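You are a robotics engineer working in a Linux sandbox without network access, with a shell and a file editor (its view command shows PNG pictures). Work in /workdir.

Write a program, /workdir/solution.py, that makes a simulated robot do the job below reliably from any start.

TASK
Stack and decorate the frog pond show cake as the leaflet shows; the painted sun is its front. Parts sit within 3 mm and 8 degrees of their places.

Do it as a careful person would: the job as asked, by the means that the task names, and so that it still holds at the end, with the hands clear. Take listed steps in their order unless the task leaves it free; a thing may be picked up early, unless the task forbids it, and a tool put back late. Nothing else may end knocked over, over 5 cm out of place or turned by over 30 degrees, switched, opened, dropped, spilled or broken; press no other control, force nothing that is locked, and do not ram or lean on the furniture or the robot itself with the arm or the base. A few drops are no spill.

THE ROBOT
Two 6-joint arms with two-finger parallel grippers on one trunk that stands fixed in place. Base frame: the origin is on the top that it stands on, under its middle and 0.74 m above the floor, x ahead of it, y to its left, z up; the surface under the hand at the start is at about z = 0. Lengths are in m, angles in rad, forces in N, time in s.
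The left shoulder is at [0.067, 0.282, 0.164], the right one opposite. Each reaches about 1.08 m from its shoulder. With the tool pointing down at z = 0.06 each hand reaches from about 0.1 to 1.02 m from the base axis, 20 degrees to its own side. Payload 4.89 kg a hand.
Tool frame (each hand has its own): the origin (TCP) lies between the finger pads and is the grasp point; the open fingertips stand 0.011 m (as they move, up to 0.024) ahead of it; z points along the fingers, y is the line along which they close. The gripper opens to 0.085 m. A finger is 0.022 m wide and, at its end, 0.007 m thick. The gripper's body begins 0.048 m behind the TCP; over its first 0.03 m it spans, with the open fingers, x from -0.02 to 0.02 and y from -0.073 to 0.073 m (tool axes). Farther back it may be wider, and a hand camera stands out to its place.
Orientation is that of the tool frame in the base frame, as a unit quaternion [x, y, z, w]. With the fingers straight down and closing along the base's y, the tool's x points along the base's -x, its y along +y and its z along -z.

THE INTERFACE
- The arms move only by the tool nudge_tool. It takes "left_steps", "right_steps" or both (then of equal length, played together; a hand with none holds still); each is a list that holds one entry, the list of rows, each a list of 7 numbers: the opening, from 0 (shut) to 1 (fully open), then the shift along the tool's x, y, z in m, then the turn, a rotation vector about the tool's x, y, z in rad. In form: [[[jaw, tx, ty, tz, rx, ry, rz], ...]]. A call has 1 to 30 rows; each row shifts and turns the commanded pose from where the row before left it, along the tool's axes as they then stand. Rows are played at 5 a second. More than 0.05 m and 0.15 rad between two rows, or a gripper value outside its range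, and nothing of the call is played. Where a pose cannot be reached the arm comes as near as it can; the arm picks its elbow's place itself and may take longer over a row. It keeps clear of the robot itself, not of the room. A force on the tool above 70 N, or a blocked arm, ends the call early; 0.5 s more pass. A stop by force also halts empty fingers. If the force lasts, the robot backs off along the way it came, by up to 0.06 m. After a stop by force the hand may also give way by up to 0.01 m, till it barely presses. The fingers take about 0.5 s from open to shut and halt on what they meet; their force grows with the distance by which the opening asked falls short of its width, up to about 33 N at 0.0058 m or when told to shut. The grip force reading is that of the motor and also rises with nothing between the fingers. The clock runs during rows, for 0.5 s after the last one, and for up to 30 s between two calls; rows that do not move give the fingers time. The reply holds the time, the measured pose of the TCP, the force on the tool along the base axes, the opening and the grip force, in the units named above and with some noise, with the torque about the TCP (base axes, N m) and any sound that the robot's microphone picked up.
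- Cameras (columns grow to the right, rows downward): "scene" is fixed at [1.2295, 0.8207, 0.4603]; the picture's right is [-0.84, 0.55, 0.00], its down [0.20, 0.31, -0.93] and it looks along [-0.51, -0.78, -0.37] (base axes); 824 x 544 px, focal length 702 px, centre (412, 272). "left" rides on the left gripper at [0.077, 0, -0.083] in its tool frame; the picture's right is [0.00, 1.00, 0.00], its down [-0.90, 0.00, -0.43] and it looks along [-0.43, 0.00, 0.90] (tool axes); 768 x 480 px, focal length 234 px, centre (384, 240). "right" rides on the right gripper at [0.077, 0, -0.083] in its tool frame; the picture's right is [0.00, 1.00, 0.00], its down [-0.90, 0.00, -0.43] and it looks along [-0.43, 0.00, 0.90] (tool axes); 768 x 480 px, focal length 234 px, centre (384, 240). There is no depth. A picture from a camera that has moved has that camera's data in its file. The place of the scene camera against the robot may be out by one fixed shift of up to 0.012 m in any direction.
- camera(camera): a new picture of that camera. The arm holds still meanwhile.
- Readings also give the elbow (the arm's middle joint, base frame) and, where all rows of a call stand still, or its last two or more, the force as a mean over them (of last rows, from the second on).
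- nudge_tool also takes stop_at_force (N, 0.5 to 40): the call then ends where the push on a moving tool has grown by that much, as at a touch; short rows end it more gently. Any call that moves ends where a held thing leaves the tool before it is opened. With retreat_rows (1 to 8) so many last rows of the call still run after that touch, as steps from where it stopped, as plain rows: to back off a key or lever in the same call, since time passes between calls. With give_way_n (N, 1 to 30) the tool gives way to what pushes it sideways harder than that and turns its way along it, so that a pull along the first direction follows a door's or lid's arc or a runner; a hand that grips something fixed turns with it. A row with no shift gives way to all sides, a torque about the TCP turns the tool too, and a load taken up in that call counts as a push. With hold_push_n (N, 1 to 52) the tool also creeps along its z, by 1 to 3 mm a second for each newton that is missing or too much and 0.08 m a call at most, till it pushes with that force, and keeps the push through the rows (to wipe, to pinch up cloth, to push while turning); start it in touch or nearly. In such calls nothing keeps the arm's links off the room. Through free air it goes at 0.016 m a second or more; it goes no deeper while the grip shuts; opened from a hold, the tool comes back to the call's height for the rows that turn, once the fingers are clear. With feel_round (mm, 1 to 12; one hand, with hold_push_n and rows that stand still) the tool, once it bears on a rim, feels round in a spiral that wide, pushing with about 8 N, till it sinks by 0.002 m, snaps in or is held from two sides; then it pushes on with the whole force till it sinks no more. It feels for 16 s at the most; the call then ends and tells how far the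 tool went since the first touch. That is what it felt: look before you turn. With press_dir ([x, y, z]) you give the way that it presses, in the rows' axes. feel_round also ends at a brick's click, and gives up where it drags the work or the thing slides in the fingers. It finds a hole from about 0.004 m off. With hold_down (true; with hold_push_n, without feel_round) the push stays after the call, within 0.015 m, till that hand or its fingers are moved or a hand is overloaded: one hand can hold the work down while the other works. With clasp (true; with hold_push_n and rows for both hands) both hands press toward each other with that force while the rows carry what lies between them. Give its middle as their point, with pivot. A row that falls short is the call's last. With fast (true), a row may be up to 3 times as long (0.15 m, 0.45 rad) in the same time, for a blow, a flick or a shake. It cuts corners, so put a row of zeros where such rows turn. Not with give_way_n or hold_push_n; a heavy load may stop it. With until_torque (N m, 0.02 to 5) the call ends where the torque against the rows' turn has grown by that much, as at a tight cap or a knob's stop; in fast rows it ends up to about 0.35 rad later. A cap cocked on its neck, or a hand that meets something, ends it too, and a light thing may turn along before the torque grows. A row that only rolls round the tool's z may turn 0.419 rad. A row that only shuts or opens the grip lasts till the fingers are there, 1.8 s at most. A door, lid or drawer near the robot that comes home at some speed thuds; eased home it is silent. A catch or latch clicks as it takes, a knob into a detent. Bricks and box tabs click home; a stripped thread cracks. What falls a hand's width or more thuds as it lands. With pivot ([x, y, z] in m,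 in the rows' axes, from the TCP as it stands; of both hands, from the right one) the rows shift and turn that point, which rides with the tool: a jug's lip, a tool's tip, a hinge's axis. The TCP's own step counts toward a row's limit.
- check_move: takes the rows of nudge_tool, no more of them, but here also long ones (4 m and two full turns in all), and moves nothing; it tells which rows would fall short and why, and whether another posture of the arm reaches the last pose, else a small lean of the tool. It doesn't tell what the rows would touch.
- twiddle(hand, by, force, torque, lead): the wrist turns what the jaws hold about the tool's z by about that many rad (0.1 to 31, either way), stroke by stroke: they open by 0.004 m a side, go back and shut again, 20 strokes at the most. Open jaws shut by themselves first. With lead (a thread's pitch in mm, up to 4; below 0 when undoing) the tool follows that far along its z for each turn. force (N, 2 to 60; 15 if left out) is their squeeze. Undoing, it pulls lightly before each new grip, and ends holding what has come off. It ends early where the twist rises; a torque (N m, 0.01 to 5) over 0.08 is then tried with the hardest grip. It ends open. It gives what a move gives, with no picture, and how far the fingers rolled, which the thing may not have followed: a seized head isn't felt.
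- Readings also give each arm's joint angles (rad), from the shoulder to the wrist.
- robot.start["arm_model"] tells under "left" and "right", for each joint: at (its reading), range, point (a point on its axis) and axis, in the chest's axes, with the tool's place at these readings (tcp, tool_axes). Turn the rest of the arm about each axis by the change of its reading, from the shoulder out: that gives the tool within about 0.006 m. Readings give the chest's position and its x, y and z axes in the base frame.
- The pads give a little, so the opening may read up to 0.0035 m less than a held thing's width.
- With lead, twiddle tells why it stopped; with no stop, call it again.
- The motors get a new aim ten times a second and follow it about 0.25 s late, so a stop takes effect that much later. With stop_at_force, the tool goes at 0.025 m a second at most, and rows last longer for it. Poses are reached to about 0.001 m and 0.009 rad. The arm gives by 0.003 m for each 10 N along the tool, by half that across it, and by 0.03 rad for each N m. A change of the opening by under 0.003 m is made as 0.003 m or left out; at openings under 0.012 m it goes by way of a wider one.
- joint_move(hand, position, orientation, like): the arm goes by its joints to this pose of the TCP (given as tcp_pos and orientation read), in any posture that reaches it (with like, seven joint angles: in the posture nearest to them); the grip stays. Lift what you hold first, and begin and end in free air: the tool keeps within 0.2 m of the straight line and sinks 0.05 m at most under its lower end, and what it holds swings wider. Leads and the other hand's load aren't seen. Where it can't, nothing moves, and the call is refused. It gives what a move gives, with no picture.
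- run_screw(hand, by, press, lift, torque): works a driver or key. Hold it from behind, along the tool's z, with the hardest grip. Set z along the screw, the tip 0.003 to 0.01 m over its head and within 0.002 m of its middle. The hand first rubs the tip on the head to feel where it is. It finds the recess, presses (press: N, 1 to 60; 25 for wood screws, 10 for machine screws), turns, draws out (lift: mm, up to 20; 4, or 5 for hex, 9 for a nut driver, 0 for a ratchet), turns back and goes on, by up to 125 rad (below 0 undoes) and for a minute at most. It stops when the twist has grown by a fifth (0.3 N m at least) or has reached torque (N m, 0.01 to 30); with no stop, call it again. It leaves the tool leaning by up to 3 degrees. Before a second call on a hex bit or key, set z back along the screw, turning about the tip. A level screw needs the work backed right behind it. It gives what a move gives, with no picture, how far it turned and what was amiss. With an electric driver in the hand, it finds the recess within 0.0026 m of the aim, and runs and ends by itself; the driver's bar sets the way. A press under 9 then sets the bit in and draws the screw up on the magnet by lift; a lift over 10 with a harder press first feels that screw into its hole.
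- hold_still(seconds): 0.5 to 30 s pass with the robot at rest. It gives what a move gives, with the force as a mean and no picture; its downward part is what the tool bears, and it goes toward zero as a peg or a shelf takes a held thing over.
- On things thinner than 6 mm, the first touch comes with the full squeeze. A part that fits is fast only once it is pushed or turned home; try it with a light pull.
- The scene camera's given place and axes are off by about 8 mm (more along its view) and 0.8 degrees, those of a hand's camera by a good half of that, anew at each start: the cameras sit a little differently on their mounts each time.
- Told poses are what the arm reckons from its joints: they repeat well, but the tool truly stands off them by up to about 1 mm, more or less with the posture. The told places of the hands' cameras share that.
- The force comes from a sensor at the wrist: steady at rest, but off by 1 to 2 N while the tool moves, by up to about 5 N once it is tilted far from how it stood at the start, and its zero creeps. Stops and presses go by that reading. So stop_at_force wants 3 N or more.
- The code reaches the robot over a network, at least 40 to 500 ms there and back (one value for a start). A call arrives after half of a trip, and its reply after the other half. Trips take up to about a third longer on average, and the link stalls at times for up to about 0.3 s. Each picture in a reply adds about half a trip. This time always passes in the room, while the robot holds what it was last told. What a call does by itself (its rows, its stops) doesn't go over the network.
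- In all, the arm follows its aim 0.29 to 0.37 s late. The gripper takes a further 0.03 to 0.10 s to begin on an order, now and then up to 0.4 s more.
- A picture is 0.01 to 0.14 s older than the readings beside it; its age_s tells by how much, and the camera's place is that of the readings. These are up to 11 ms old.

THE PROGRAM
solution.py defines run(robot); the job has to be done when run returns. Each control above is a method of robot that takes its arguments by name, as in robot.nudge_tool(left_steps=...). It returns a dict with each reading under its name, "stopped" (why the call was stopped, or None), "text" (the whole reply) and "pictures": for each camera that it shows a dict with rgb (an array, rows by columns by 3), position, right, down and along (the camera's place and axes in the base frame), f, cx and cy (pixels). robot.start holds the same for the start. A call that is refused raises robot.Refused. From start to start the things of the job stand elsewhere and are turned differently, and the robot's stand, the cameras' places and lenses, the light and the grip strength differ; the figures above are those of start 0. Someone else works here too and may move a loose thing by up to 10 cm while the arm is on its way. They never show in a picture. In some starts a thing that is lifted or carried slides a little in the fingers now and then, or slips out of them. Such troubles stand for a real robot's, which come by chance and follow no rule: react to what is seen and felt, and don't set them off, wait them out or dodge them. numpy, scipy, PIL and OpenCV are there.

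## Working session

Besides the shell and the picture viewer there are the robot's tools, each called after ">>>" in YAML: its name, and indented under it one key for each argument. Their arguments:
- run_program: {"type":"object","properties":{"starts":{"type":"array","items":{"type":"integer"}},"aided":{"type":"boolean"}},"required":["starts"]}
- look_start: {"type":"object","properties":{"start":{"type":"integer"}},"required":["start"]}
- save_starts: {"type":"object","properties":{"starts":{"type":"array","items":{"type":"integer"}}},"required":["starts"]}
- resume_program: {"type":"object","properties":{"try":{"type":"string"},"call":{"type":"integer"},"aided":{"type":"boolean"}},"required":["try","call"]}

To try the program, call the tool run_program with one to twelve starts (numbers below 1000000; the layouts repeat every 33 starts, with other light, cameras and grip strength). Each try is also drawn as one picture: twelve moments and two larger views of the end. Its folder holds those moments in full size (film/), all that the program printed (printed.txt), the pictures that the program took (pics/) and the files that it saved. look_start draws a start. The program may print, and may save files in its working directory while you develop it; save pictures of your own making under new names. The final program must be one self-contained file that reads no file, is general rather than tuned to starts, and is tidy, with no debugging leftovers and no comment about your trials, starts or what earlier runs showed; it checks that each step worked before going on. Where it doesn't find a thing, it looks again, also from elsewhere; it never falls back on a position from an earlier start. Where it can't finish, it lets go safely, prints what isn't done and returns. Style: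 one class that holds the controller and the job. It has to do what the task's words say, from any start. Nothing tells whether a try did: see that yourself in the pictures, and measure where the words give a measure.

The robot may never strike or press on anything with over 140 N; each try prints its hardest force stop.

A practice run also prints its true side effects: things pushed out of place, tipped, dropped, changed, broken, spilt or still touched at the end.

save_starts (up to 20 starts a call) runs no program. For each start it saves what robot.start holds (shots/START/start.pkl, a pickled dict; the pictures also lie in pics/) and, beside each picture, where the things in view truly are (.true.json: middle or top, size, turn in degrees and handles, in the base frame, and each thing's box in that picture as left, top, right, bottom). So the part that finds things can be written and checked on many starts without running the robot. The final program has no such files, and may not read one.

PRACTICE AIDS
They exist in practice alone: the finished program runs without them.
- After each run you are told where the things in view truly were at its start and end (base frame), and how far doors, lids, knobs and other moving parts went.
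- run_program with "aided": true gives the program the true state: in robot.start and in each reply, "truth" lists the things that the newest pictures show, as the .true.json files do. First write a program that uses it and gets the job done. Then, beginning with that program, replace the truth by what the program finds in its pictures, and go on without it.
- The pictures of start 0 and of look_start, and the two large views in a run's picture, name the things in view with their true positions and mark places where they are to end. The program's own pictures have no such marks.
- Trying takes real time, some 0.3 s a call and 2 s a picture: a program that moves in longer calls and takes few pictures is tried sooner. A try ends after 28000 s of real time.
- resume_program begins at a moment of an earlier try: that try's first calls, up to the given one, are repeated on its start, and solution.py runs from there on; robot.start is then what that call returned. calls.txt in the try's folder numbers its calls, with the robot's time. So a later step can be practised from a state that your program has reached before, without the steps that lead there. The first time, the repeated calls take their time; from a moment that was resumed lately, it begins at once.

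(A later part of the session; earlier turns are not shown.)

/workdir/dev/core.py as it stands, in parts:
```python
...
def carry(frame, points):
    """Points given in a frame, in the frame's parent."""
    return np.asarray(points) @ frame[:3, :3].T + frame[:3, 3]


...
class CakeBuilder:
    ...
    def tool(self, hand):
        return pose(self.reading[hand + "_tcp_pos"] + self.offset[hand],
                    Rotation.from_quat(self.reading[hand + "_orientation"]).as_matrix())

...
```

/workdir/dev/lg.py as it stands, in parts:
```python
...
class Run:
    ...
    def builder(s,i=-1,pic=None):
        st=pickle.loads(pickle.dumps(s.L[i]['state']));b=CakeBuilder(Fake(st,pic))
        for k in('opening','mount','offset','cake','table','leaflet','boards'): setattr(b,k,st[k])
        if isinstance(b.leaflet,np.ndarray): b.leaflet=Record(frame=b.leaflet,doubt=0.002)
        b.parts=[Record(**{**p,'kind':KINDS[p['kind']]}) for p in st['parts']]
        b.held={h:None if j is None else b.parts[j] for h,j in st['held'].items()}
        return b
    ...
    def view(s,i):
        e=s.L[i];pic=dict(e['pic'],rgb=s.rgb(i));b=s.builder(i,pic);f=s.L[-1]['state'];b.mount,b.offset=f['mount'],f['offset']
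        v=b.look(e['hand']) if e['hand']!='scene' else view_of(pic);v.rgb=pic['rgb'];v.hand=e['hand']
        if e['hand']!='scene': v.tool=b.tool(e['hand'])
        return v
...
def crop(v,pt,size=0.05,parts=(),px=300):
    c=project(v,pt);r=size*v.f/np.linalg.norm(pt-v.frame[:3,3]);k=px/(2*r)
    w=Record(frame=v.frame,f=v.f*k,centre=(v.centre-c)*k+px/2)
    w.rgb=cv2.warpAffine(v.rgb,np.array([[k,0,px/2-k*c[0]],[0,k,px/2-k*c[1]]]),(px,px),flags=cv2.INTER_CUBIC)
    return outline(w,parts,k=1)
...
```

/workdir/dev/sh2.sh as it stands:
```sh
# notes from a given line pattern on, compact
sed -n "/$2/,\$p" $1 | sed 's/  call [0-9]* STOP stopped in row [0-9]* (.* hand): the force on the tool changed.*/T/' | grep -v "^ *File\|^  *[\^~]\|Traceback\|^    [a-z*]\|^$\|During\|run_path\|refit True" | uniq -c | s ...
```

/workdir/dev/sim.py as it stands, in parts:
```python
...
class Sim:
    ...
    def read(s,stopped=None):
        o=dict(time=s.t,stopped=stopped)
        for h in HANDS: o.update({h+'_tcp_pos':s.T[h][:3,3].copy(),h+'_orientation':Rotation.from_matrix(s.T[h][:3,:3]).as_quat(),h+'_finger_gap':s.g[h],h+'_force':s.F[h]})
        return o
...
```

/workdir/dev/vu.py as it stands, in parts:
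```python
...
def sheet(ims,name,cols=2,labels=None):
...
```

```bash
cd /workdir/dev; for s in 38 39 41 42 43; do echo "=== $s"; sh sh2.sh ../runs/011_start$s/notes.txt "CHOOSE.*frog" 60 | grep -v "CHOOSE.*cake"; done
```

```text
=== 38
PICK 400-412 pic89 left frog [974. 339.   0.] 0.0 sc 0.92 lean 30 spin 60 gap 35.7 Fz -0.6
  grip pic90 [ 0.4 -0.5  0.8] [-0.7 -0.  -1.5] sc 0.93
  aim True [ 0.4 -0.1  0. ]
  in [ 0.9 -0.3 -0.9] F [ 0.3 -0.4  3. ] calls 6
  conf True pic91 0.91 [-0.4 -0.5 -0.7] cake t 915
PICK 423-433 pic93 right candle [ 843.4 -171.8    8.7] 0.0 sc 0.64 lean 15 spin 90 gap 9.9 Fz -1.2
  grip pic94 [-0.3 -0.1 -1.1] [-0.  0.  0.] sc 0.66
  aim True [-0.1  0.2 -0.1]
  grip pic95 [-0.1  0.1 -0.2] [ 0. -0. -0.] sc 0.64
  in [1.9 0.5 0.9] F [-0.5 -0.2  4.2] calls 12
  conf True pic96 0.58 [0. 0. 0.] cake t 968
PICK 450-461 pic98 right candle [ 789.7 -170.6    8.7] 0.0 sc 0.65 lean 15 spin 90 gap 9.9 Fz -1.3
  grip pic99 [-0.4  0.3 -1.3] [-0.  0.  0.] sc 0.7
  aim True [-0.3 -0.  -0. ]
2T;  grip pic100 [-0.2 -0.  -0.6] [-0. -0.  0.] sc 0.69
  in [1.1 1.6 0.9] F [-1.1 -0.   4.6] calls 19
  conf True pic101 0.59 [ 0. -0.  0.] cake t 1032
PICK 485-497 pic103 left candle [ 787.2 -118.4    8.7] 0.0 sc 0.61 lean 15 spin 90 gap 9.9 Fz -0.5
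  grip pic104 [-9.3  0.3 -5.2] [ -0.1 -10.6  -0. ] sc 0.61
  aim True [ 0.3 -0.3 -0. ]
  grip pic105 [-0.6  0.   1.3] [-0. -0. -0.] sc 0.64
  aim True [-0.2 -0.  -0. ]
19T;PRINT setback: the hole was not found
  grip pic106 [-0.   0.   0.1] [ 0. -0.  0.] sc 0.61
  aim True [ 0.6 -2.   0. ]
19T;PRINT setback: the hole was not found
  grip pic107 [-0.5  0.1  1.1] [-0. -0. -0.] sc 0.61
  aim True [ 0.1 -0.3  0. ]
19T;PRINT setback: the hole was not found
  grip pic108 [ 0.2  0.  -0.4] [0. 0. 0.] sc 0.59
  aim True [ 0.3 -0.4  0.1]
19T;PRINT setback: the hole was not found
FORGET 970 pic108 candle [ 780.5 -111.     8.8] 0.59
SEARCH 975 pic110 missing [] t 1791
PICK 975-986 pic112 left candle [ 787.7 -117.7    8.5] 0.0 sc 0.63 lean 15 spin 90 gap 9.6 Fz -0.5
  grip pic113 [-7.3  0.5 -7.4] [-0.1 -9.5 -0. ] sc 0.62
  aim True [0.4 0.  0. ]
  grip pic114 [-0.9  0.   2. ] [ 0. -0.  0.] sc 0.6
  aim True [-0.  -0.3  0. ]
6T;PRINT setback: the hole was not found
  grip pic115 [-0.9  0.   1.9] [ 0. -0.  0.] sc 0.63
  aim True [ 0.  -0.4  0. ]
9T;        **{hand + "_steps": [[[float(value) for value in (jaw, *row)] for row in rows]]}, **options)
RuntimeError: practice cap
PRINT ^^^^^^^^^^^^^^^^^^^^^^^^^^^^^^^^^^^^^^^^^^^^^^^^^^
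RuntimeError: practice cap
cpu 300 sim 2100.3 calls 1161 pics 117
=== 39
PICK 417-426 pic92 left frog [595.2 127.7   0. ] 0.0 sc 0.96 lean 0 spin 60 gap 35.4 Fz -0.7
  grip pic93 [-0.  -0.2 -1.1] [-0.1  0.   0.2] sc 0.94
  aim True [0.8 0.4 0. ]
  grip pic94 [0.  0.1 0.2] [-0.  -0.  -0.1] sc 0.95
  in [ 1.2 -1.   1.4] F [-0.7 -0.3  4.3] calls 14
  conf True pic95 0.96 [-0.2 -0.6  0.9] cake t 1112
PICK 445-456 pic97 right candle [ 827.6 -184.9    8.9] 0.0 sc 0.69 lean 0 spin 90 gap 9.9 Fz 0.4
  grip pic98 [-0.   0.2  0.1] [-0. -0. -0.] sc 0.71
  aim True [-0.  -0.5  0. ]
T;  grip pic99 [ 0.  -0.1 -1.3] [ 0. -0. -0.] sc 0.71
  in [ 1.8 -0.  -0.2] F [-1.   1.   3.8] calls 13
  conf True pic100 0.64 [-0.  0.  0.] cake t 1178
PICK 474-483 pic102 right candle [ 774.1 -184.4    8.9] 0.0 sc 0.71 lean 15 spin 90 gap 9.9 Fz -0.4
  grip pic103 [-0.2 -0.  -0.9] [-0. -0.  0.] sc 0.73
  aim True [-0.1 -0.   0. ]
T;  grip pic104 [-0.4  0.1 -1.3] [-0.  0.  0.] sc 0.69
  in [0.3 1.2 0.4] F [-2.   0.2  3.2] calls 18
  conf True pic105 0.62 [-0.  0.  0.] cake t 1247
PICK 506-515 pic107 left candle [ 772.1 -132.2    8.9] 0.0 sc 0.63 lean 15 spin 90 gap 9.9 Fz -0.4
  grip pic108 [ 1.  -0.2 -3.6] [ 0. -0.  0.] sc 0.66
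  aim True [-0.1 -0.   0. ]
2T;  grip pic109 [-0.1  0.1  0.3] [-0. -0. -0.] sc 0.67
  in [ 1.2 -0.7  3.9] F [ 0.3 -0.3  1.7] calls 12
  conf True pic112 0.52 [ 0.4 -0.5  5.8] cake t 1356
PICK 537-545 pic114 left candle [779.7  99.2 171. ] 0.0 sc 0.57 lean 0 spin 90 gap 9.9 Fz -1.0
  grip pic115 [ 0.   0.  -1.3] [-0.  0. -0.] sc 0.71
  aim True [ 0.7  0.1 -0. ]
T;  in [-0.  -0.4  2.4] F [-1.9  1.3  6.5] calls 6
  conf True pic116 0.62 [ 0. -0.  0.] cake t 1408
CHOOSE right candle [ 825.8 -131.1   11.7] 0.8 cost 22.0 BOARD cpu 300
PICK 556-566 pic118 right candle [ 827.7 -130.5    8.9] 0.0 sc 0.65 lean 0 spin 90 gap 9.9 Fz 0.7
  grip pic119 [-0.   0.   0.7] [-0. -0. -0.] sc 0.71
  aim True [ 0.4 -0.5 -0.1]
T;  grip pic120 [ 0.  -0.2 -0.2] [ 0. -0.  0.] sc 0.71
  in [ 2.   0.9 -0.5] F [-2.9  1.4  6. ] calls 13
  conf True pic121 0.7 [0. 0. 0.] BOARD t 1478
CHOOSE right candle [ 826.4 -185.9    8.7] 0.0 cost 22.01 BOARD cpu 313
PICK 584-592 pic123 right candle [ 828.3 -186.3    8.7] 0.0 sc 0.65 lean 0 spin 90 gap 9.9 Fz 1.0
  grip pic124 [-0.   0.3 -1.2] [-0.1  0.   0. ] sc 0.69
  aim True [-0.3 -0.1 -0. ]
  grip pic125 [-0.  -0.1  0.6] [0. 0. 0.] sc 0.68
  in [ 1.6 -0.6  0.9] F [-2.7  0.1  6.3] calls 12
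  conf True pic126 0.66 [-0. -0.  0.] BOARD t 1534
CHOOSE right candle [ 826.1 -132.     8.7] 0.0 cost 22.0 BOARD cpu 330
PICK 609-620 pic128 right candle [ 828.1 -131.9    8.7] 0.0 sc 0.66 lean 0 spin 90 gap 9.9 Fz 1.1
  grip pic129 [ 0.   0.1 -0.5] [-0.  0. -0.] sc 0.71
  aim True [0.1 0.2 0.1]
  in [ 0.5 -0.1  0.7] F [-1.6 -0.3  6.5] calls 6
  conf True pic130 0.67 [-0.  0.  0.] BOARD t 1590
CHOOSE right candle [ 826.2 -185.9    8.8] 0.0 cost 22.0 BOARD cpu 341
PICK 631-639 pic132 right candle [ 827.8 -185.6    8.8] 0.0 sc 0.66 lean 0 spin 90 gap 9.9 Fz 0.6
  grip pic133 [0.  0.1 0.8] [-0.  0.  0.] sc 0.7
  aim True [-0.2  0.1 -0. ]
  in [ 0.6  0.2 -0.8] F [-0.4 -0.2  3.8] calls 8
  conf True pic134 0.65 [0. 0. 0.] BOARD t 1638
=== 41
PICK 370-379 pic82 left frog [962.1 375.5   0. ] 0.0 sc 0.9 lean 15 spin -150 gap 35.7 Fz -1.4
  grip pic83 [0.1 0.9 0.5] [ 0.5 -0.   2.1] sc 0.88
  aim True [ 1.3 -0.2  0. ]
  in [ 0.5  0.2 -0. ] F [-0.4 -0.2  2.3] calls 6
  conf True pic84 0.89 [-0.2 -0.  -0.6] cake t 827
PICK 390-399 pic86 right candle [ 839.2 -247.1    9.1] 0.0 sc 0.66 lean 15 spin 90 gap 9.6 Fz -0.3
  grip pic87 [-0.1  0.3 -0.4] [-0.  0.  0.] sc 0.69
  aim True [-0.8  0.1 -0. ]
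T;  grip pic88 [-0.3 -0.4 -1.1] [ 0.  0. -0.] sc 0.69
  in [ 1.9 -0.2  0.6] F [-0.6 -1.   3.8] calls 13
  conf True pic89 0.61 [0. 0. 0.] cake t 881
PICK 417-425 pic91 right candle [ 784.8 -244.2    9.1] 0.0 sc 0.66 lean 15 spin 90 gap 9.9 Fz -0.2
  grip pic92 [-0.1 -0.2 -0.6] [ 0. -0. -0.] sc 0.71
  aim True [-0.  -0.3 -0.1]
T;  grip pic93 [-0.2 -0.  -0.7] [-0.  0.  0.] sc 0.69
  in [0.5 1.7 0.5] F [-0.6 -0.9  3.8] calls 18
  conf True pic94 0.61 [0. 0. 0.] cake t 936
PICK 448-460 pic96 left candle [ 788.9 -193.1    9.1] 0.0 sc 0.64 lean 15 spin 90 gap 9.9 Fz -0.4
  grip pic97 [0.  0.1 0. ] [-0.  0.  0.] sc 0.63
  aim True [ 0.1 -0.6  0. ]
5T;  grip pic98 [ 6.7  0.1 -4.7] [-0.1  7.8  0. ] sc 0.6
PRINT setback: the part has turned in the hand
  grip pic99 [-6.4 -0.1  5.2] [ 0.1 -7.8 -0. ] sc 0.63
  aim True [-0.3  0.8  0.1]
  grip pic100 [-0.3  0.1 -0.7] [-0. -0.  0.] sc 0.62
  aim True [ 0.  -0.2  0. ]
10T;  grip pic101 [-0.  -0.1 -0. ] [ 0. -0. -0.] sc 0.61
  in [-1.8 -2.5  0.6] F [-0.9 -0.1  2.8] calls 92
  conf True pic102 0.55 [-0. -0.  0.] cake t 1186
CHOOSE right candle [ 839.4 -191.8   11.9] 2.7 cost 22.0 BOARD cpu 256
PICK 599-608 pic104 right candle [ 841.1 -192.8    9.1] 0.0 sc 0.62 lean 0 spin 90 gap 9.9 Fz -0.4
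  grip pic105 [-0.  -0.3  0.8] [0. 0. 0.] sc 0.68
  aim True [-0.3  0.  -0.2]
  in [ 1.4  0.8 -0.4] F [-0.9  0.3  5.8] calls 8
  conf True pic106 0.61 [0. 0. 0.] BOARD t 1238
CHOOSE right candle [ 785.5 -191.5    8.9] 0.0 cost 22.01 BOARD cpu 277
PICK 621-630 pic108 right candle [ 787.7 -191.6    8.9] 0.0 sc 0.61 lean 0 spin 90 gap 9.9 Fz -0.5
  grip pic109 [-0.  -0.3  1. ] [0. 0. 0.] sc 0.65
  aim True [-0.3 -1.2 -0. ]
T;  grip pic110 [ 0. -0.  0.] [-0.  0. -0.] sc 0.64
  in [ 2.2 -0.1 -0.8] F [-0.5 -0.   2.7] calls 13
  conf True pic111 0.6 [0. 0. 0.] BOARD t 1295
CHOOSE right candle [ 839.2 -195.6    8.8] 0.0 cost 22.0 BOARD cpu 292
PICK 648-656 pic113 right candle [ 841.5 -195.7    8.8] 0.0 sc 0.6 lean 0 spin 90 gap 9.9 Fz -0.4
  grip pic114 [-0.  -0.3  1.8] [ 0. -0.  0.] sc 0.68
  aim True [-0.1  0.2  0. ]
T;  grip pic115 [ 0.   0.2 -0.3] [-0.  0. -0.] sc 0.61
  in [ 2.2 -0.3 -2. ] F [-0.9 -0.6  4.2] calls 14
  conf True pic116 0.63 [-0.  0.  0.] BOARD t 1347
CHOOSE right candle [ 836.3 -249.4    8.9] 0.0 cost 22.0 BOARD cpu 304
PICK 675-683 pic118 right candle [ 838.3 -249.6    8.9] 0.0 sc 0.6 lean 0 spin 90 gap 9.9 Fz -0.6
  grip pic119 [-0.  -0.3  0.8] [ 0. -0.  0.] sc 0.64
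  aim True [ 0.2  0.1 -0.1]
T;  grip pic120 [0.  1.  0.1] [-0.1 -0.  -0. ] sc 0.62
  in [ 2.6 -0.1 -0.5] F [-0.5 -0.6  3.2] calls 13
  conf True pic121 0.6 [-0.  0.  0.] BOARD t 1394
=== 42
PICK 498-507 pic100 left frog [721.  423.9   0. ] 0.0 sc 0.98 lean 0 spin 0 gap 35.2 Fz -1.0
  grip pic101 [ 0.  -0.1 -1.4] [ 0.1  0.  -1.3] sc 0.95
  aim True [ 0.9 -0.9  0. ]
  in [-0.   0.1  1.5] F [1.  0.6 4.4] calls 6
  conf True pic102 0.97 [ 0.2 -0.2  1.6] cake t 1125
PICK 518-528 pic104 right candle [ 858.4 -192.2    8.8] 0.0 sc 0.71 lean 0 spin 90 gap 9.9 Fz -0.6
  grip pic105 [0.  0.  0.9] [ 0.  0. -0.] sc 0.72
  aim True [ 0.1  0.3 -0. ]
  in [ 0.3  0.9 -1.4] F [0.2 0.8 1.6] calls 6
  conf True pic106 0.64 [-0.  0.  0.] cake t 1168
PICK 539-548 pic108 right candle [ 912.3 -191.1    8.8] 0.0 sc 0.68 lean 0 spin 90 gap 9.9 Fz -0.6
  grip pic109 [ 0.  -0.  -0.2] [ 0. -0.  0.] sc 0.72
  aim True [ 0.2 -0.2  0. ]
T;  in [ 0.5  0.4 -0.5] F [-0.2  0.1  6.6] calls 7
  conf True pic110 0.63 [-0.  0.  0.] cake t 1208
PICK 560-571 pic112 right candle [ 857.  -137.8    8.8] 0.0 sc 0.68 lean 15 spin 90 gap 9.9 Fz -1.4
      3 PRINT setback: the candle can not be placed with this grip
  grip pic113 [-0.1 -0.4 -0.4] [ 0.1 -0.  -0. ] sc 0.7
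  aim True [-0.  -0.3 -0.1]
7T;  grip pic114 [-0.1  0.  -0.3] [ 0. -0. -0.] sc 0.7
  in [2.6 2.2 0.2] F [0.1 0.2 2.7] calls 52
  conf True pic115 0.66 [ 0.4 -0.3  3.3] BOARD t 1326
PICK 631-640 pic117 right candle [ 857.5 -137.8    8.8] 0.0 sc 0.68 lean 15 spin 90 gap 9.9 Fz -0.9
  grip pic118 [-0.4 -0.2 -1.4] [ 0.  0. -0.] sc 0.69
  aim True [-0.4  0.2 -0. ]
  grip pic119 [0. 0. 0.] [0. 0. 0.] sc 0.69
  in [1.5 0.3 1.2] F [ 0.2 -0.5  4.4] calls 10
  conf True pic122 0.7 [ 0. -0.  0.] cake t 1377
CHOOSE right candle [ 908.8 -137.    11.9] 0.5 cost 22.17 BOARD cpu 238
PICK 659-670 pic124 right candle [ 912.1 -136.9    8.8] 0.0 sc 0.67 lean 15 spin 90 gap 9.9 Fz -1.4
  grip pic125 [-0.2 -0.2 -0.8] [ 0.  0. -0.] sc 0.73
  aim True [ 1.  -0.9 -0. ]
7T;  grip pic126 [-0.1 -0.1 -0.5] [ 0. -0. -0.] sc 0.71
  in [2.1 2.1 0.3] F [ 0.1 -0.4  3. ] calls 54
  conf True pic127 0.69 [ 0.2 -0.2  2.8] BOARD t 1496
CHOOSE right candle [ 911.9 -193.1   11.6] 0.0 cost 22.14 BOARD cpu 250
PICK 729-740 pic129 right candle [ 914.1 -191.6    8.8] 0.0 sc 0.69 lean 15 spin 90 gap 9.9 Fz -1.3
  grip pic130 [-0.1 -0.2 -0.4] [ 0.  0. -0.] sc 0.7
  aim True [ 0.6 -0.1  0.1]
2T;  grip pic131 [ 0.  -0.1  0.1] [ 0.  0. -0.] sc 0.71
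  in [1.4 1.8 0.3] F [0.2 0.6 3.4] calls 19
  conf True pic132 0.68 [ 0. -0.  0.] BOARD t 1560
CHOOSE right candle [ 910.7 -139.2    8.9] 0.0 cost 22.14 BOARD cpu 263
PICK 764-774 pic134 right candle [ 912.7 -139.5    8.9] 0.0 sc 0.66 lean 15 spin 90 gap 9.9 Fz -0.8
  grip pic135 [-0.3 -0.4 -0.9] [ 0.1 -0.  -0. ] sc 0.66
  aim True [-0.3 -0.4 -0. ]
T;  in [0.7 0.2 1.1] F [4.8 0.9 3.4] calls 6
  conf True pic136 0.66 [0. 0. 0.] BOARD t 1604
CHOOSE right candle [ 911.9 -193.8    8.9] 0.0 cost 22.13 BOARD cpu 274
PICK 785-793 pic138 right candle [ 913.7 -193.5    8.9] 0.0 sc 0.67 lean 15 spin 90 gap 9.9 Fz -1.3
  grip pic139 [-0.1 -0.2 -0.3] [ 0.  0. -0.] sc 0.67
  aim True [-0.1  0.1 -0. ]
T;  grip pic140 [ 0.1 -0.   0.4] [ 0.  0. -0.] sc 0.66
  in [2.1 0.1 0.3] F [0.  0.3 1.9] calls 12
  conf True pic141 0.65 [ 0. -0.  0.] BOARD t 1651
=== 43
PICK 390-402 pic88 left frog [754.2 400.4   0. ] 0.0 sc 0.93 lean 0 spin -165 gap 33.9 Fz -0.9
  grip pic89 [-0.  -0.3  0.5] [-0.  -0.  -0.3] sc 0.89
  aim True [ 0.9 -0.6 -0. ]
  in [ 0.4 -0.1 -0.3] F [ 1.  -1.3  3.1] calls 6
  conf True pic90 0.91 [ 0.2  0.1 -1.7] cake t 868
PICK 414-423 pic92 right candle [ 876.5 -235.1    9.5] 0.0 sc 0.7 lean 0 spin 90 gap 9.9 Fz -0.9
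  grip pic93 [0.  0.3 1.2] [-0. -0.  0.] sc 0.71
  aim True [-0.4  0.8 -0. ]
T;  grip pic94 [-0.   0.3 -0.8] [-0. -0. -0.] sc 0.65
  in [ 1.7 -0.1 -1. ] F [ 0.2 -0.7  1.7] calls 13
  conf True pic95 0.67 [-0.  0.  0.] cake t 920
PICK 441-450 pic97 right candle [ 822.8 -234.7    9.5] 0.0 sc 0.71 lean 0 spin 90 gap 9.9 Fz -1.3
  grip pic98 [0.  0.1 1.6] [-0. -0.  0.] sc 0.73
  aim True [-0.2  0.3  0. ]
  in [-0.1  0.8 -0.1] F [0.2 0.7 2.2] calls 6
  conf True pic99 0.65 [0. 0. 0.] cake t 959
PICK 461-469 pic101 right candle [ 877.  -180.9    9.5] 0.0 sc 0.67 lean 15 spin 90 gap 9.9 Fz -1.1
  grip pic102 [-0.   0.5 -0.1] [-0.1  0.   0. ] sc 0.69
  aim True [-0.3 -0.5 -0. ]
  grip pic103 [0. 0. 0.] [0. 0. 0.] sc 0.69
  in [0.9 0.2 0.4] F [ 0.4 -1.2  2.1] calls 12
  conf True pic106 0.69 [ 0. -0.  0.] cake t 1010
PRINT setback: there is no grip on the candle
CHOOSE right candle [ 824.1 -182.1    9.5] 0.0 cost 22.0 BOARD cpu 205
PICK 494-505 pic109 right candle [ 823.3 -181.6    9.5] 0.0 sc 0.65 lean 0 spin 90 gap 9.9 Fz -1.0
  grip pic110 [0.  0.4 0.9] [-0.1  0.   0. ] sc 0.68
  aim True [ 0.7 -0.5 -0.2]
  in [ 0.8  0.  -0.7] F [ 0.6 -1.3  4.1] calls 8
  conf True pic111 0.65 [0. 0. 0.] BOARD t 1093
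CHOOSE right candle [ 876.  -181.9    9.3] 0.0 cost 22.0 BOARD cpu 216
PICK 518-526 pic113 right candle [ 877.  -181.5    9.3] 0.0 sc 0.66 lean 0 spin 90 gap 9.9 Fz -0.6
  grip pic114 [0.  0.3 0.7] [-0.1  0.   0. ] sc 0.7
  aim True [-0.1  0.2 -0.2]
T;  in [ 0.8 -0.7 -0.7] F [ 0.4 -1.   7. ] calls 7
  conf True pic115 0.67 [0. 0. 0.] BOARD t 1133
CHOOSE right candle [ 876.  -235.5    9.1] 0.0 cost 22.0 BOARD cpu 227
PICK 538-549 pic117 right candle [ 876.9 -236.     9.1] 0.0 sc 0.66 lean 0 spin 90 gap 9.9 Fz -1.4
  grip pic118 [0.  0.2 1.2] [-0.1  0.   0. ] sc 0.7
  aim True [-0.4 -0.2 -0. ]
  in [ 0.9 -0.2 -1.3] F [-0.3 -0.5  5.8] calls 7
  conf True pic119 0.62 [0. 0. 0.] BOARD t 1176
CHOOSE right candle [ 875.5 -181.7    9.1] 0.0 cost 22.0 BOARD cpu 239
PICK 561-572 pic121 right candle [ 876.6 -181.3    9.1] 0.0 sc 0.65 lean 0 spin 90 gap 9.9 Fz -0.5
  grip pic122 [-0.   0.4  0.2] [-0.1  0.  -0. ] sc 0.67
  aim True [-0.2  0.5 -0.2]
T;  grip pic123 [-0.   0.3  0.6] [-0.  0. -0.] sc 0.65
  in [ 1.7 -0.2  0.1] F [ 0.  -0.8  5.7] calls 15
  conf True pic124 0.65 [-0.  0.  0.] BOARD t 1232
CHOOSE right candle [ 875.4 -235.     8.9] 0.0 cost 22.0 BOARD cpu 250
PICK 592-601 pic126 right candle [ 876.6 -235.1    8.9] 0.0 sc 0.65 lean 0 spin 90 gap 9.9 Fz -1.6
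  grip pic127 [-0.   0.7  1.1] [-0.1 -0.  -0. ] sc 0.69
  aim True [ 0.2  0.1 -0. ]
T;  grip pic128 [ 0.  -0.1 -0.6] [0. 0. 0.] sc 0.67
  in [ 1.2 -0.3 -1.1] F [-0.1 -0.3  3. ] calls 13
  conf True pic129 0.64 [0. 0. 0.] BOARD t 1280
```

```bash
cd /workdir/dev; cat src/60_motion.py; cat wl.py
```

```text
# ---------------------------------------------------------------- the controller

GOOD_PLAN = 3.5


class Setback(Exception):
    """A step did not work out."""


class CakeBuilder:
    """Drives both arms through the leaflet's steps."""

    def __init__(self, robot):
        self.robot = robot
        self.reading = robot.start
        self.opening = {hand: OPEN for hand in HANDS}
        self.mount = {hand: np.eye(4) for hand in HANDS}
        self.offset = {hand: np.zeros(3) for hand in HANDS}
        self.held = {hand: None for hand in HANDS}
        self.cake = self.table = self.leaflet = None
        self.boards, self.parts = [], []
        self.marks = CAKE_HOLES
        self.last_seen = self.picked_at = None
        self.unseen = 0

    # ------------------------------------------------------------ readings

    def tool(self, hand):
        return pose(self.reading[hand + "_tcp_pos"] + self.offset[hand],
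                    Rotation.from_quat(self.reading[hand + "_orientation"]).as_matrix())

    def gap(self, hand):
        return self.reading[hand + "_finger_gap"]

    def force(self, hand):
        return np.array(self.reading.get(hand + "_mean force", self.reading[hand + "_force"]))

    def look(self, hand):
        """A new view from a hand's camera, with the gripper masked out."""
        view = view_of(self.robot.camera(camera=hand)["pictures"][hand])
        view.told = shifted(view.told, self.offset[hand])
        view.frame = view.told @ self.mount[hand]
        for block in gripper_blocks(self.gap(hand))[:9]:
            paint(view.free, project(view, carry(self.tool(hand), block_points(block, False))), 0)
        view.free = cv2.erode(view.free, np.ones((5, 5)))
        return view

    # ------------------------------------------------------------ the model of the table

    def barriers(self):
        """The wall at the table's right end, and the leaflet with its stand."""
        if self.leaflet is None:
            return []
        foot, width, height = self.leaflet.frame, LEAFLET_SIZE[0] / 2 + self.leaflet.doubt, LEAFLET_SIZE[1] / 2
        sheet = foot @ pose(rotation=turn(-Y * LEAFLET_LEAN)) @ pose((0, 0, height))
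        return [solid(self.table.frame @ pose((-self.table.half[0] - 0.1, 0, 0.5)), (0.1, 1.2, 1.0), ALL_COLOURS),
                solid(sheet, (0.004, width, height), ALL_COLOURS),
                solid(foot @ pose((-0.098, 0, 0)), (0.098, width, 0.004), ALL_COLOURS),
                solid(foot @ pose((-0.135, 0, 0.075)), (0.045, 0.135, 0.075), ALL_COLOURS)]

    def supports(self):
        """The table, the cake and the boards, each with the colours it may be mistaken for."""
        if self.leaflet is None:
            return []

        def slab(frame, half, top, thickness, colours=(), at=(0, 0)):
            return solid(frame @ pose((*at, top - thickness / 2)), (*half, thickness / 2), colours)

        cake = self.cake.frame
        bodies = [slab(self.table.frame, self.table.half - 0.014, 0, 0.1),
                  slab(cake, [DRUM_RADIUS], 0.01 - CAKE_TOP, 0.01, ("white", "teal")),
                  slab(cake, [CAKE_RADIUS + 0.002], -0.0004, CAKE_TOP, ALL_COLOURS),
                  slab(cake, [CAKE_RADIUS - 0.008], -0.0002, 0.02, ("teal",))]
        bodies += [slab(cake, [radius], 0, 0.02, ("green", "yellow", "teal"), (x, y)) for x, y, _, radius in BANK]
        for board in self.boards:
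            bodies += [slab(board.frame, board.half, -0.0002, board.frame[2, 3], ("brown", "yellow")),
                       slab(board.frame, np.subtract(board.half, 0.004), 0, 0.02, ("yellow",))]
        return bodies

    def bodies(self, *without):
        """All solids but those of the parts named and of the parts in hand."""
        left_out = [id(part) for part in (*without, *self.held.values())]
        return self.barriers() + self.supports() + [
            body for part in self.parts if id(part) not in left_out for body in hull_of(part.kind, part.frame)]

    def ground(self, point):
        """The height of the table, board, drum, cake or stacked tier under a point."""
        bodies = self.supports() + [body for part in self.parts if part.placed and not part.kind.bore
                                    for body in hull_of(part.kind, part.frame)]
        start = point + Z * 0.02
        return max(0.0, start[2] - min(entry(body, start, -Z[None], 0)[0] for body in bodies))

    def ground_of(self, part):
        return self.ground(carry(part.frame, Z * part.kind.seen_at))

    def hand_balls(self, opening, part_kind=None, in_hand=None):
        balls = gripper_balls(round(opening / MM))
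        return np.vstack([balls, balls_at(in_hand, part_kind.balls)]) if part_kind else balls

    def present_balls(self, hand):
        """The gripper as it is, with what it holds, in the tool's frame."""
        part = self.held[hand]
        return self.hand_balls(self.gap(hand), *((part.kind, part.in_hand) if part else ()))

    def crowding(self, hand, tools, balls, bodies, least=1.5 * MM):
        """A cost for how near the hand and arm come to solids in some poses; infinite if too near."""
        cost = 0.0
        for tool in tools:
            joints = joints_for(hand, tool)
            if joints is None:
                return np.inf
            near_hand = clearances(balls_at(tool, balls), bodies, least + 0.010)
            if near_hand.min() < least:
                return np.inf
            near_arm = clearances(arm_at(hand, joints)[1], bodies, 0.05)
            if near_arm.min() < ARM_CLEARANCE:
                return np.inf
            cost = max(cost, ((1 - near_hand / (least + 0.010)) ** 2).sum() + ((1 - near_arm / 0.05) ** 2).sum()
                       + strain(hand, joints))
        return cost

    # ------------------------------------------------------------ moving

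    def play(self, hand, poses, still=2, **options):
        """Move the tool through poses, then stand for some rows; returns why it stopped, if it did."""
        poses = list(poses)
        while True:
            here, rows = self.tool(hand), []
            while poses and len(rows) < 30 - still:
                steps = line(here, poses[0]) or [here]
                change, here = inverse(here) @ steps[0], steps[0]
                rows.append([*change[:3, 3], *turn_of(change[:3, :3])])
                if len(steps) == 1:
                    poses.pop(0)
            rows += [[0] * 6] * (0 if poses else still)
            jaw = min(self.opening[hand] / OPEN, 1)
            try:
                self.reading = self.robot.nudge_tool(
                    **{hand + "_steps": [[[float(value) for value in (jaw, *row)] for row in rows]]}, **options)
            except self.robot.Refused as refusal:
                raise Setback(f"a move was refused: {refusal}") from refusal
            if self.reading["stopped"] or not poses:
                return self.reading["stopped"]

    def move(self, hand, poses, **options):
        """Like play, where nothing is to be touched."""
        stopped = self.play(hand, poses, **options)
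        if stopped:
            raise Setback(f"the {hand} hand was stopped: {stopped}")

    def shift(self, hand, way, step=0.012, **options):
        self.move(hand, line(self.tool(hand), shifted(self.tool(hand), way), step), **options)

    def settle(self, hand, goal, tolerance=0.25 * MM):
        """Go straight to a pose near by, and take out what is left of the error."""
        for _ in range(3):
            error = inverse(self.tool(hand)) @ goal
            if np.linalg.norm(error[:3, 3]) < tolerance and np.linalg.norm(turn_of(error[:3, :3])) < 25 * tolerance:
                break
            self.move(hand, line(self.tool(hand), goal, 0.015))

    def set_opening(self, hand, opening):
        self.opening[hand] = opening
        self.move(hand, [], still=4)

    def room_for(self, hand):
        """A function from an arm's posture to its tool's pose and the room round its hand and round its arm."""
        other = OTHER[hand]
        bodies = self.bodies() + arm_solids(other, joints_for(other, self.tool(other), slack=True))
        balls = self.present_balls(hand)

        def room(joints):
            tool, arm = arm_at(hand, joints)
            return tool, np.array([clearances(balls_at(tool, balls), bodies, 0.03).min(),
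                                   clearances(arm, bodies, 0.03).min()])

        return room

    def route(self, hand, origin, goal):
        """The lowest clear way between two poses, as a list of poses; None if there is none."""
        start, end, room = joints_for(hand, origin, slack=True), joints_for(hand, goal), self.room_for(hand)
        if start is None or end is None:
            return None
        ends = [room(start), room(end)]
        short = np.linalg.norm((ends[0][0] - ends[1][0])[:2, 3]) < 0.1
        for wanted in (0.028, ARM_CLEARANCE):
            for height in (0.0, 0.1, 0.16, 0.21, 0.26, 0.32, 0.38, 0.45)[2 * (not short):]:
                way = []
                for joints in joint_path([start, raised(hand, start, height), raised(hand, end, height), end]):
                    tool, free = room(joints)
                    needed = np.min([np.full(2, wanted)] + [
                        had + 0.15 * np.linalg.norm((tool - at)[:3, 3]) for at, had in ends], axis=0)
                    if (free < needed - MM).any() or not within_limits(joints, slack=True):
                        break
                    way.append(tool)
                else:
                    return thinned(ends[0][0], way[:-1] + [goal])
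        return None

    def exits(self, hand, tool):
        """A pose, and some in more open air that a clear straight way joins to it."""
        yield tool
        room, back = self.room_for(hand), -tool[:3, 2]
        needed = np.minimum(room(joints_for(hand, tool, slack=True))[1] - MM, (0.004, ARM_CLEARANCE))
        for distance in (0.1, 0.18):
            for way in (Z, back, back + Z, *(2 * Z + side for side in (X, -X, Y, -Y))):
                end = shifted(tool, unit(way) * distance)
                postures = (joints_for(hand, step) for step in line(tool, end, 0.008))
                if all(joints is not None and (room(joints)[1] >= needed).all() for joints in postures):
                    yield end
                    break

    def way_to(self, hand, goal):
        """Poses that lead clear to a goal, by stops in the open where there is no direct route; or None."""
        here = self.tool(hand)
        if joints_for(hand, goal) is None or joints_for(hand, here, slack=True) is None:
            return None
        for stops in ([out, *stop, into] for stop in ([], [self.parking(hand)])
                      for out in self.exits(hand, here) for into in self.exits(hand, goal)):
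            legs = [self.route(hand, *leg) for leg in zip(stops, stops[1:])]
            if all(legs):
                return line(here, stops[0], 0.02) + sum(legs, []) + line(stops[-1], goal, 0.02)
        return None

    def follow(self, hand, goal):
        way = self.way_to(hand, goal)
        if way is None:
            raise Setback(f"the {hand} hand has no clear way")
        self.move(hand, way)
        if np.linalg.norm((self.tool(hand) - goal)[:3, 3]) > 0.01:
            raise Setback(f"the {hand} hand fell short")

    def travel(self, hand, goal):
        """Go to a pose by a clear way, with the other arm out of it."""
        other = OTHER[hand]
        if np.linalg.norm((self.tool(other) - self.parking(other))[:3, 3]) > 0.03:
            self.follow(other, self.parking(other))
        self.follow(hand, goal)

    @staticmethod
    def parking(hand):
        return pose((0.4, 0.42, 0.42) if hand == "left" else (0.37, -0.28, 0.42), pointing_down(0))

    def vantage(self, hand, point, yaws=(0, 0.5, -0.5), tilt=np.zeros(3), distance=0.2):
        """A clear pose from which a hand's camera sees a point, or None."""
        balls, bodies = self.present_balls(hand), self.bodies()
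        bearing = np.arctan2(point[1] - HANDS[hand] * 0.28, point[0])
        ray = SIGHT_PAST_LOAD if self.held[hand] else BEST_SIGHT
        for extra in (0, 0.04, 0.08, 0.14):
            for forward in (0, 0.25, 0.5):
                for yaw in yaws:
                    rotation = turn(tilt - forward * level(bearing + np.pi / 2)) @ pointing_down(bearing + yaw)
                    tool = pose(point - rotation @ (CAMERA_IN_TOOL + (distance + extra) * ray), rotation)
                    if tool[2, 3] > 0.125 and self.crowding(hand, [tool], balls, bodies, 0.02) < 1.2:
                        return tool
        return None

    def look_at(self, hand, point, **options):
        """A list with a view of a point; empty if the hand can not get one."""
        tool = self.vantage(hand, np.asarray(point, float), **options)
        if tool is None:
            return []
        self.travel(hand, tool)
        return [self.look(hand)]

from lg import *
def world(w):
    st=pickle.load(open(f'/workdir/dev/w{w}.pkl','rb'));b=CakeBuilder(Fake(st,None))
    for k in('cake','table','leaflet','boards'): setattr(b,k,st[k])
    for x,p in zip(b.boards,BOARDS): x.height=p.height
    b.parts=[Record(**{**p,'kind':KINDS[p['kind']]}) for p in st['parts']]
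    for p in b.parts:
        d=deg(p.frame)
        if d>25:
            t=min(p.kind.lying,key=lambda t:abs(t-d));a=p.frame[:3,2];c=carry(p.frame,Z*p.kind.seen_at)
            f=pose(c,turn(Z*np.arctan2(a[1],a[0]))@turn(Y*np.radians(t)))@pose(-Z*p.kind.seen_at);p.frame=shifted(f,Z*(b.ground(c)-lowest(p.kind,f)))
    return b
def why(b,hand,tools,balls,bodies):
    for n,tool in enumerate(tools):
        j=joints_for(hand,tool)
        if j is None: return f'ik{n}'
        for nm,B,l in(('hand',balls_at(tool,balls),1.5*MM),('arm',arm_at(hand,j)[1],ARM_CLEARANCE)):
            for i,body in enumerate(bodies):
                d=distance_to(body,B[:,:3])-B[:,3]
                if d.min()<l: return f'{nm}{n} body{i}@{body.frame[:3,3].round(2)} ball{d.argmin()} {d.min()*1e3:.1f}'
    return 'ok'
```

```bash
cd /workdir/dev; cat src/50_parts.py
```

```text
# ---------------------------------------------------------------- finding parts

WINDOW, FINE = 64, 3


def lens(view):
    return np.array([[view.f, 0, view.centre[0]], [0, view.f, view.centre[1]], [0, 0, 1]])


def telling(view, shape, step, colours, bodies, middle=None):
    """Per colour, the pixels (every `step`th) where known solids neither show it nor hide `middle`."""
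    origin = view.frame[:3, 3]
    rows, columns = np.mgrid[step // 2:shape[0]:step, step // 2:shape[1]:step]
    rays = np.column_stack([columns.ravel(), rows.ravel(), np.ones(rows.size)])
    rays = rays @ (view.frame[:3, :3] @ np.linalg.inv(lens(view))).T
    rays /= np.linalg.norm(rays, axis=1, keepdims=True)
    depth = np.full(len(rays), np.inf)
    tells = np.tile([colour in ("green", "magenta", "crimson") for colour in colours], (len(rays), 1))
    for body in bodies:
        way = body.frame[:3, 3] - origin
        near = np.flatnonzero(way @ way - (rays @ way) ** 2 < (body.reach + 0.004) ** 2)
        if not len(near):
            continue
        distance = entry(body, origin, rays[near], 2 * MM)
        first = distance < depth[near]
        hides = middle is not None and np.diff(
            distance_to(body, np.array([middle, middle + MM * unit(origin - middle)])))[0] < 0
        depth[near[first]] = distance[first]
        tells[near[first]] = [not hides and colour not in body.colours for colour in colours]
    return tells.reshape(*rows.shape, len(colours))


def shrunk(image):
    return cv2.resize(image, (WINDOW, WINDOW), interpolation=cv2.INTER_AREA).reshape(WINDOW, WINDOW, -1)


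def window_on(view, middle, radius, colours, bodies):
    """A close-up from a view round a point: its camera, its colour mattes and where they count."""
    size, way = WINDOW * FINE, middle - view.frame[:3, 3]
    window = Record(frame=pose(view.frame[:3, 3], swing(view.frame[:3, 2], way) @ view.frame[:3, :3]),
                    f=size / 2 * np.linalg.norm(way) / radius, centre=np.full(2, (size - 1) / 2),
                    colours=colours)
    warp = lens(view) @ view.frame[:3, :3].T @ window.frame[:3, :3] @ np.linalg.inv(lens(window))
    colour, free, unclipped = (
        cv2.warpPerspective(image, warp, (size, size), flags=cv2.INTER_LINEAR | cv2.WARP_INVERSE_MAP)
        for image in (view.colour, view.free, view.unclipped))
    window.seen = shrunk(np.dstack([matte(colour, name) for name in colours]))
    sound = shrunk(np.dstack([free & unclipped if name in ("white", "rose", "magenta") else free for name in colours]))
    window.counts = (telling(window, (size, size), FINE, colours, bodies, middle) & (sound > 0)).astype(np.float32)
    return window


def windows_on(views, middle, radius, colours, bodies, most=4):
    """Close-ups round a point from the nearest views that show it."""
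    views = [view for view in views if shows(view, middle, reach=radius / 3)]
    views.sort(key=lambda view: np.linalg.norm(view.frame[:3, 3] - middle))
    return [window_on(view, middle, radius + 8 * MM, colours, bodies) for view in views[:most]]


def drawn(window, part_kind, frame, floor):
    """The mattes that a part would show in a window; what lies below `floor` is hidden."""
    image = np.zeros((WINDOW * FINE, WINDOW * FINE, len(window.colours)), np.uint8)
    points = carry(frame, part_kind.points)
    points[:, 2] = np.maximum(points[:, 2], floor)
    pixels = project(window, points)
    distances = np.linalg.norm(carry(frame, part_kind.middles) - window.frame[:3, 3], axis=1)
    for index in np.argsort(-distances):
        _, colour, share = part_kind.shapes[index]
        paint(image, pixels[part_kind.spans[index]], [255 * share * (name == colour) for name in window.colours])
    return shrunk(image) * np.float32(1 / 255)


def likeness(windows, part_kind, frame, floor=-1.0):
    """How well a part explains the windows (0 to 1), and how many views' worth of it can be judged."""
    common = either = judged = 0.0
    for window in windows:
        model = drawn(window, part_kind, frame, floor)
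        near = cv2.dilate(model.max(2), np.ones((9, 9)))[..., None] > 0.3
        common += (np.minimum(model, window.seen) * window.counts).sum()
        either += (np.maximum(model, window.seen * near) * window.counts).sum()
        judged += (model * window.counts).sum() / max(model.sum(), 1)
    return common / max(either, 1), judged


def freedom(shifts=(), turns=()):
    """Ways for a part to move, as rows of shift and turn; each is given as (direction, leeway)."""
    return np.array([np.append(axis * leeway, (0, 0, 0)) for axis, leeway in shifts]
                    + [np.append((0, 0, 0), axis * leeway) for axis, leeway in turns])


def fit_part(windows, part_kind, frame, ways, floor=-1.0, blurs=(3, 3, 2, 2, 1.2, 1.2, 1.2), pivot=None):
    """Move a part's frame in the given ways until its drawing matches the windows."""
    pivot = carry(frame, part_kind.middle) if pivot is None else pivot
    probes = 0.6 * MM / (np.linalg.norm(ways[:, :3], axis=1)
                         + np.linalg.norm(ways[:, 3:], axis=1) * part_kind.radius / 2)

    def moved(amounts):
        change = amounts @ ways
        return pose(pivot + change[:3], turn(change[3:])) @ pose(-pivot) @ frame

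    def misfit(amounts, blur):
        trial = moved(amounts)
        return np.concatenate([
            cv2.GaussianBlur((drawn(window, part_kind, trial, floor) - window.seen) * window.counts,
                             (0, 0), blur).ravel() for window in windows])

    amounts = np.zeros(len(ways))
    for blur in blurs:
        here = misfit(amounts, blur)
        slopes = np.array([(misfit(amounts + step, blur) - misfit(amounts - step, blur)) / (2 * step.sum())
                           for step in np.diag(probes)])
        curvature = slopes @ slopes.T + np.eye(len(ways))
        step = np.linalg.solve(curvature, -slopes @ here - amounts)
        step /= max(1, np.abs(step / probes).max() / (4 * blur))
        amounts = min((amounts + step * size for size in (0.4, 1, 2)),
                      key=lambda trial: (misfit(trial, blur) ** 2).sum() + trial @ trial)
    return moved(amounts)


def any_way(part_kind, frame, shift=0.02, rise=0.02, tilt=0.5):
    first, second, axis = frame[:3, :3].T
    turns = [(Z, 0.5), (unit(np.cross(axis, Z)), tilt)] if abs(axis[2]) < 0.9 else [(first, tilt), (second, tilt)]
    return freedom([(X, shift), (Y, shift), (Z, rise)], turns + [(axis, 0.5)] * (not part_kind.round))


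def lowest(part_kind, frame):
    """The height at which a part touches what it rests on."""
    points = part_kind.balls[:, :3] if abs(frame[2, 2]) > 0.9 or abs(frame[2, 2]) < 0.1 else part_kind.points
    return carry(frame, points)[:, 2].min()


def attitudes(part_kind):
    """The ways in which a part may have come to rest."""
    spins = [np.eye(3)] if part_kind.round else [turn(Z * spin) for spin in np.arange(8) * np.pi / 4]
    return spins + [turn(Z * yaw) @ turn(Y * np.radians(tilt)) @ spin for tilt in part_kind.lying
                    for yaw in np.arange(1 if tilt == 180 else 8) * np.pi / 4 for spin in spins]


def recognise(views, point, kinds, bodies, ground, again=True):
    """The kind and frame of the part that best explains the views round a point, and how well."""
    colours = tuple(dict.fromkeys(colour for part_kind in kinds for colour in part_kind.colours))
    witnesses = windows_on(views, point, max(part_kind.radius for part_kind in kinds) * 1.2, colours, bodies, 6)
    windows = witnesses[:3]
    if not windows:
        return None
    floor, ray = ground(point), unit(point - windows[0].frame[:3, 3])
    results = []
    for part_kind in kinds:
        def resting(rotation, depth=0.0):
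            frame = pose(point - part_kind.seen_at * rotation[:, 2], rotation)
            return shifted(frame, ray * (floor - depth - lowest(part_kind, frame)) / min(ray[2], -0.4))

        guesses = [resting(rotation) for rotation in attitudes(part_kind)]
        guesses += [resting(guess[:3, :3], part_kind.peg) for guess in guesses if floor > 0.02 and guess[2, 2] > 0.99]
        guesses.sort(key=lambda guess: -likeness(windows, part_kind, guess, floor)[0] - 0.3 * (abs(guess[2, 2]) > 0.99))
        for guess in guesses[:6 if part_kind.round else 16]:
            ways = any_way(part_kind, guess, rise=0.002, tilt=0.1)
            frame = fit_part(windows, part_kind, guess, ways, floor, (3, 3, 2, 1.2))
            score, judged = likeness(witnesses, part_kind, frame, floor)
            score = score * min(judged / 0.6, 1) + min(part_kind.doubt / 2, 0.1) * (frame[2, 2] > 0.98)
            results.append(Record(kind=part_kind, frame=frame, score=score))
    best = max(results, key=lambda result: result.score)
    centre = carry(best.frame, Z * best.kind.seen_at)
    if again and best.score > 0.3 and (abs(ground(centre) - floor) > 0.004 or np.linalg.norm(centre - point) > 0.012):
        return recognise(views, centre, kinds, bodies, ground, again=False)
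    return best


def blobs(views, colour, bodies):
    """Points where a colour shows that known solids do not explain, the surest first."""
    masks = []
    for view in views:
        tells = telling(view, view.free.shape, 3, (colour, "table"), bodies).all(2).astype(np.uint8)
        tells = cv2.erode(cv2.resize(tells, view.free.shape[::-1], interpolation=cv2.INTER_NEAREST), np.ones((3, 3)))
        masks.append(((tells & view.free) > 0, opened(matte(view.colour, colour) * view.unclipped > 0.5, 3)))
    heights = np.arange(0.004, 0.1, 0.003)
    found = []
    for view, (tells, shown) in zip(views, masks):
        _, _, stats, centres = cv2.connectedComponentsWithStats((tells & shown).astype(np.uint8))
        for area, centre in zip(stats[1:, 4], centres[1:]):
            ray = sight(view, centre)
            if ray[2] > -0.35:
                continue
            reach = min(view.frame[2, 3] / -ray[2], *(entry(body, view.frame[:3, 3], ray[None], 0)[0] for body in bodies))
            distances = reach + heights / ray[2]
            size = area * (distances[5] / view.f) ** 2 * (ray @ view.frame[:3, 2]) ** 3
            if size < 50 * MM ** 2:
                continue
            points = view.frame[:3, 3] + np.outer(distances, ray)
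            votes = -0.6 * heights - 2.0 * np.abs(heights - 0.025)
            for other, (other_tells, other_shown) in zip(views, masks):
                if other is not view:
                    pixels = project(other, points)[:, ::-1].T
                    counts, agrees = (ndimage.map_coordinates(mask.view(np.uint8), pixels, order=0)
                                      for mask in (other_tells, other_shown))
                    votes = votes + counts * (1.5 * agrees - 0.5)
            votes = ndimage.gaussian_filter1d(votes, 1.5, mode="nearest")
            found.append((votes.max() + size / 0.0005, points[votes.argmax()]))
    return [point for weight, point in sorted(found, key=lambda item: -item[0]) if weight > -0.2]
```

```bash
cd /workdir/dev; python - <<'E'
import re
s=open('lg.py').read()
s=s.replace("for k in('opening','mount','offset','cake','table','leaflet','boards'): setattr(b,k,st[k])","for k in('opening','mount','offset','cake','table','leaflet','boards','marks','unseen'):\n            if k in st: setattr(b,k,st[k])")
open('lg.py','w').write(s)
E
cat > a1.py <<'E'
from lg import *
ims=[]
for name,pics in (('011_start45',(98,99,100)),('011_start38',(102,103,104))):
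    r=Run(name)
    for i in pics:
        v=r.view(i);b=r.builder(i)
        h=v.hand
        if b.held[h]: p=b.held[h];p.frame=v.tool@p.in_hand
        else:
            b2=r.builder(i+1) if i==pics[1] else r.builder(i+2)
            p=b2.held[h]
        ims.append(crop(v,carry(p.frame,Z*0.04),0.04,[],420))
        ims.append(crop(v,carry(p.frame,Z*0.04),0.04,[p],420))
sheet([ims[k] for k in (0,2,4,1,3,5,6,8,10)],'a1',3)
E
python a1.py
```

```text
(no output)
```

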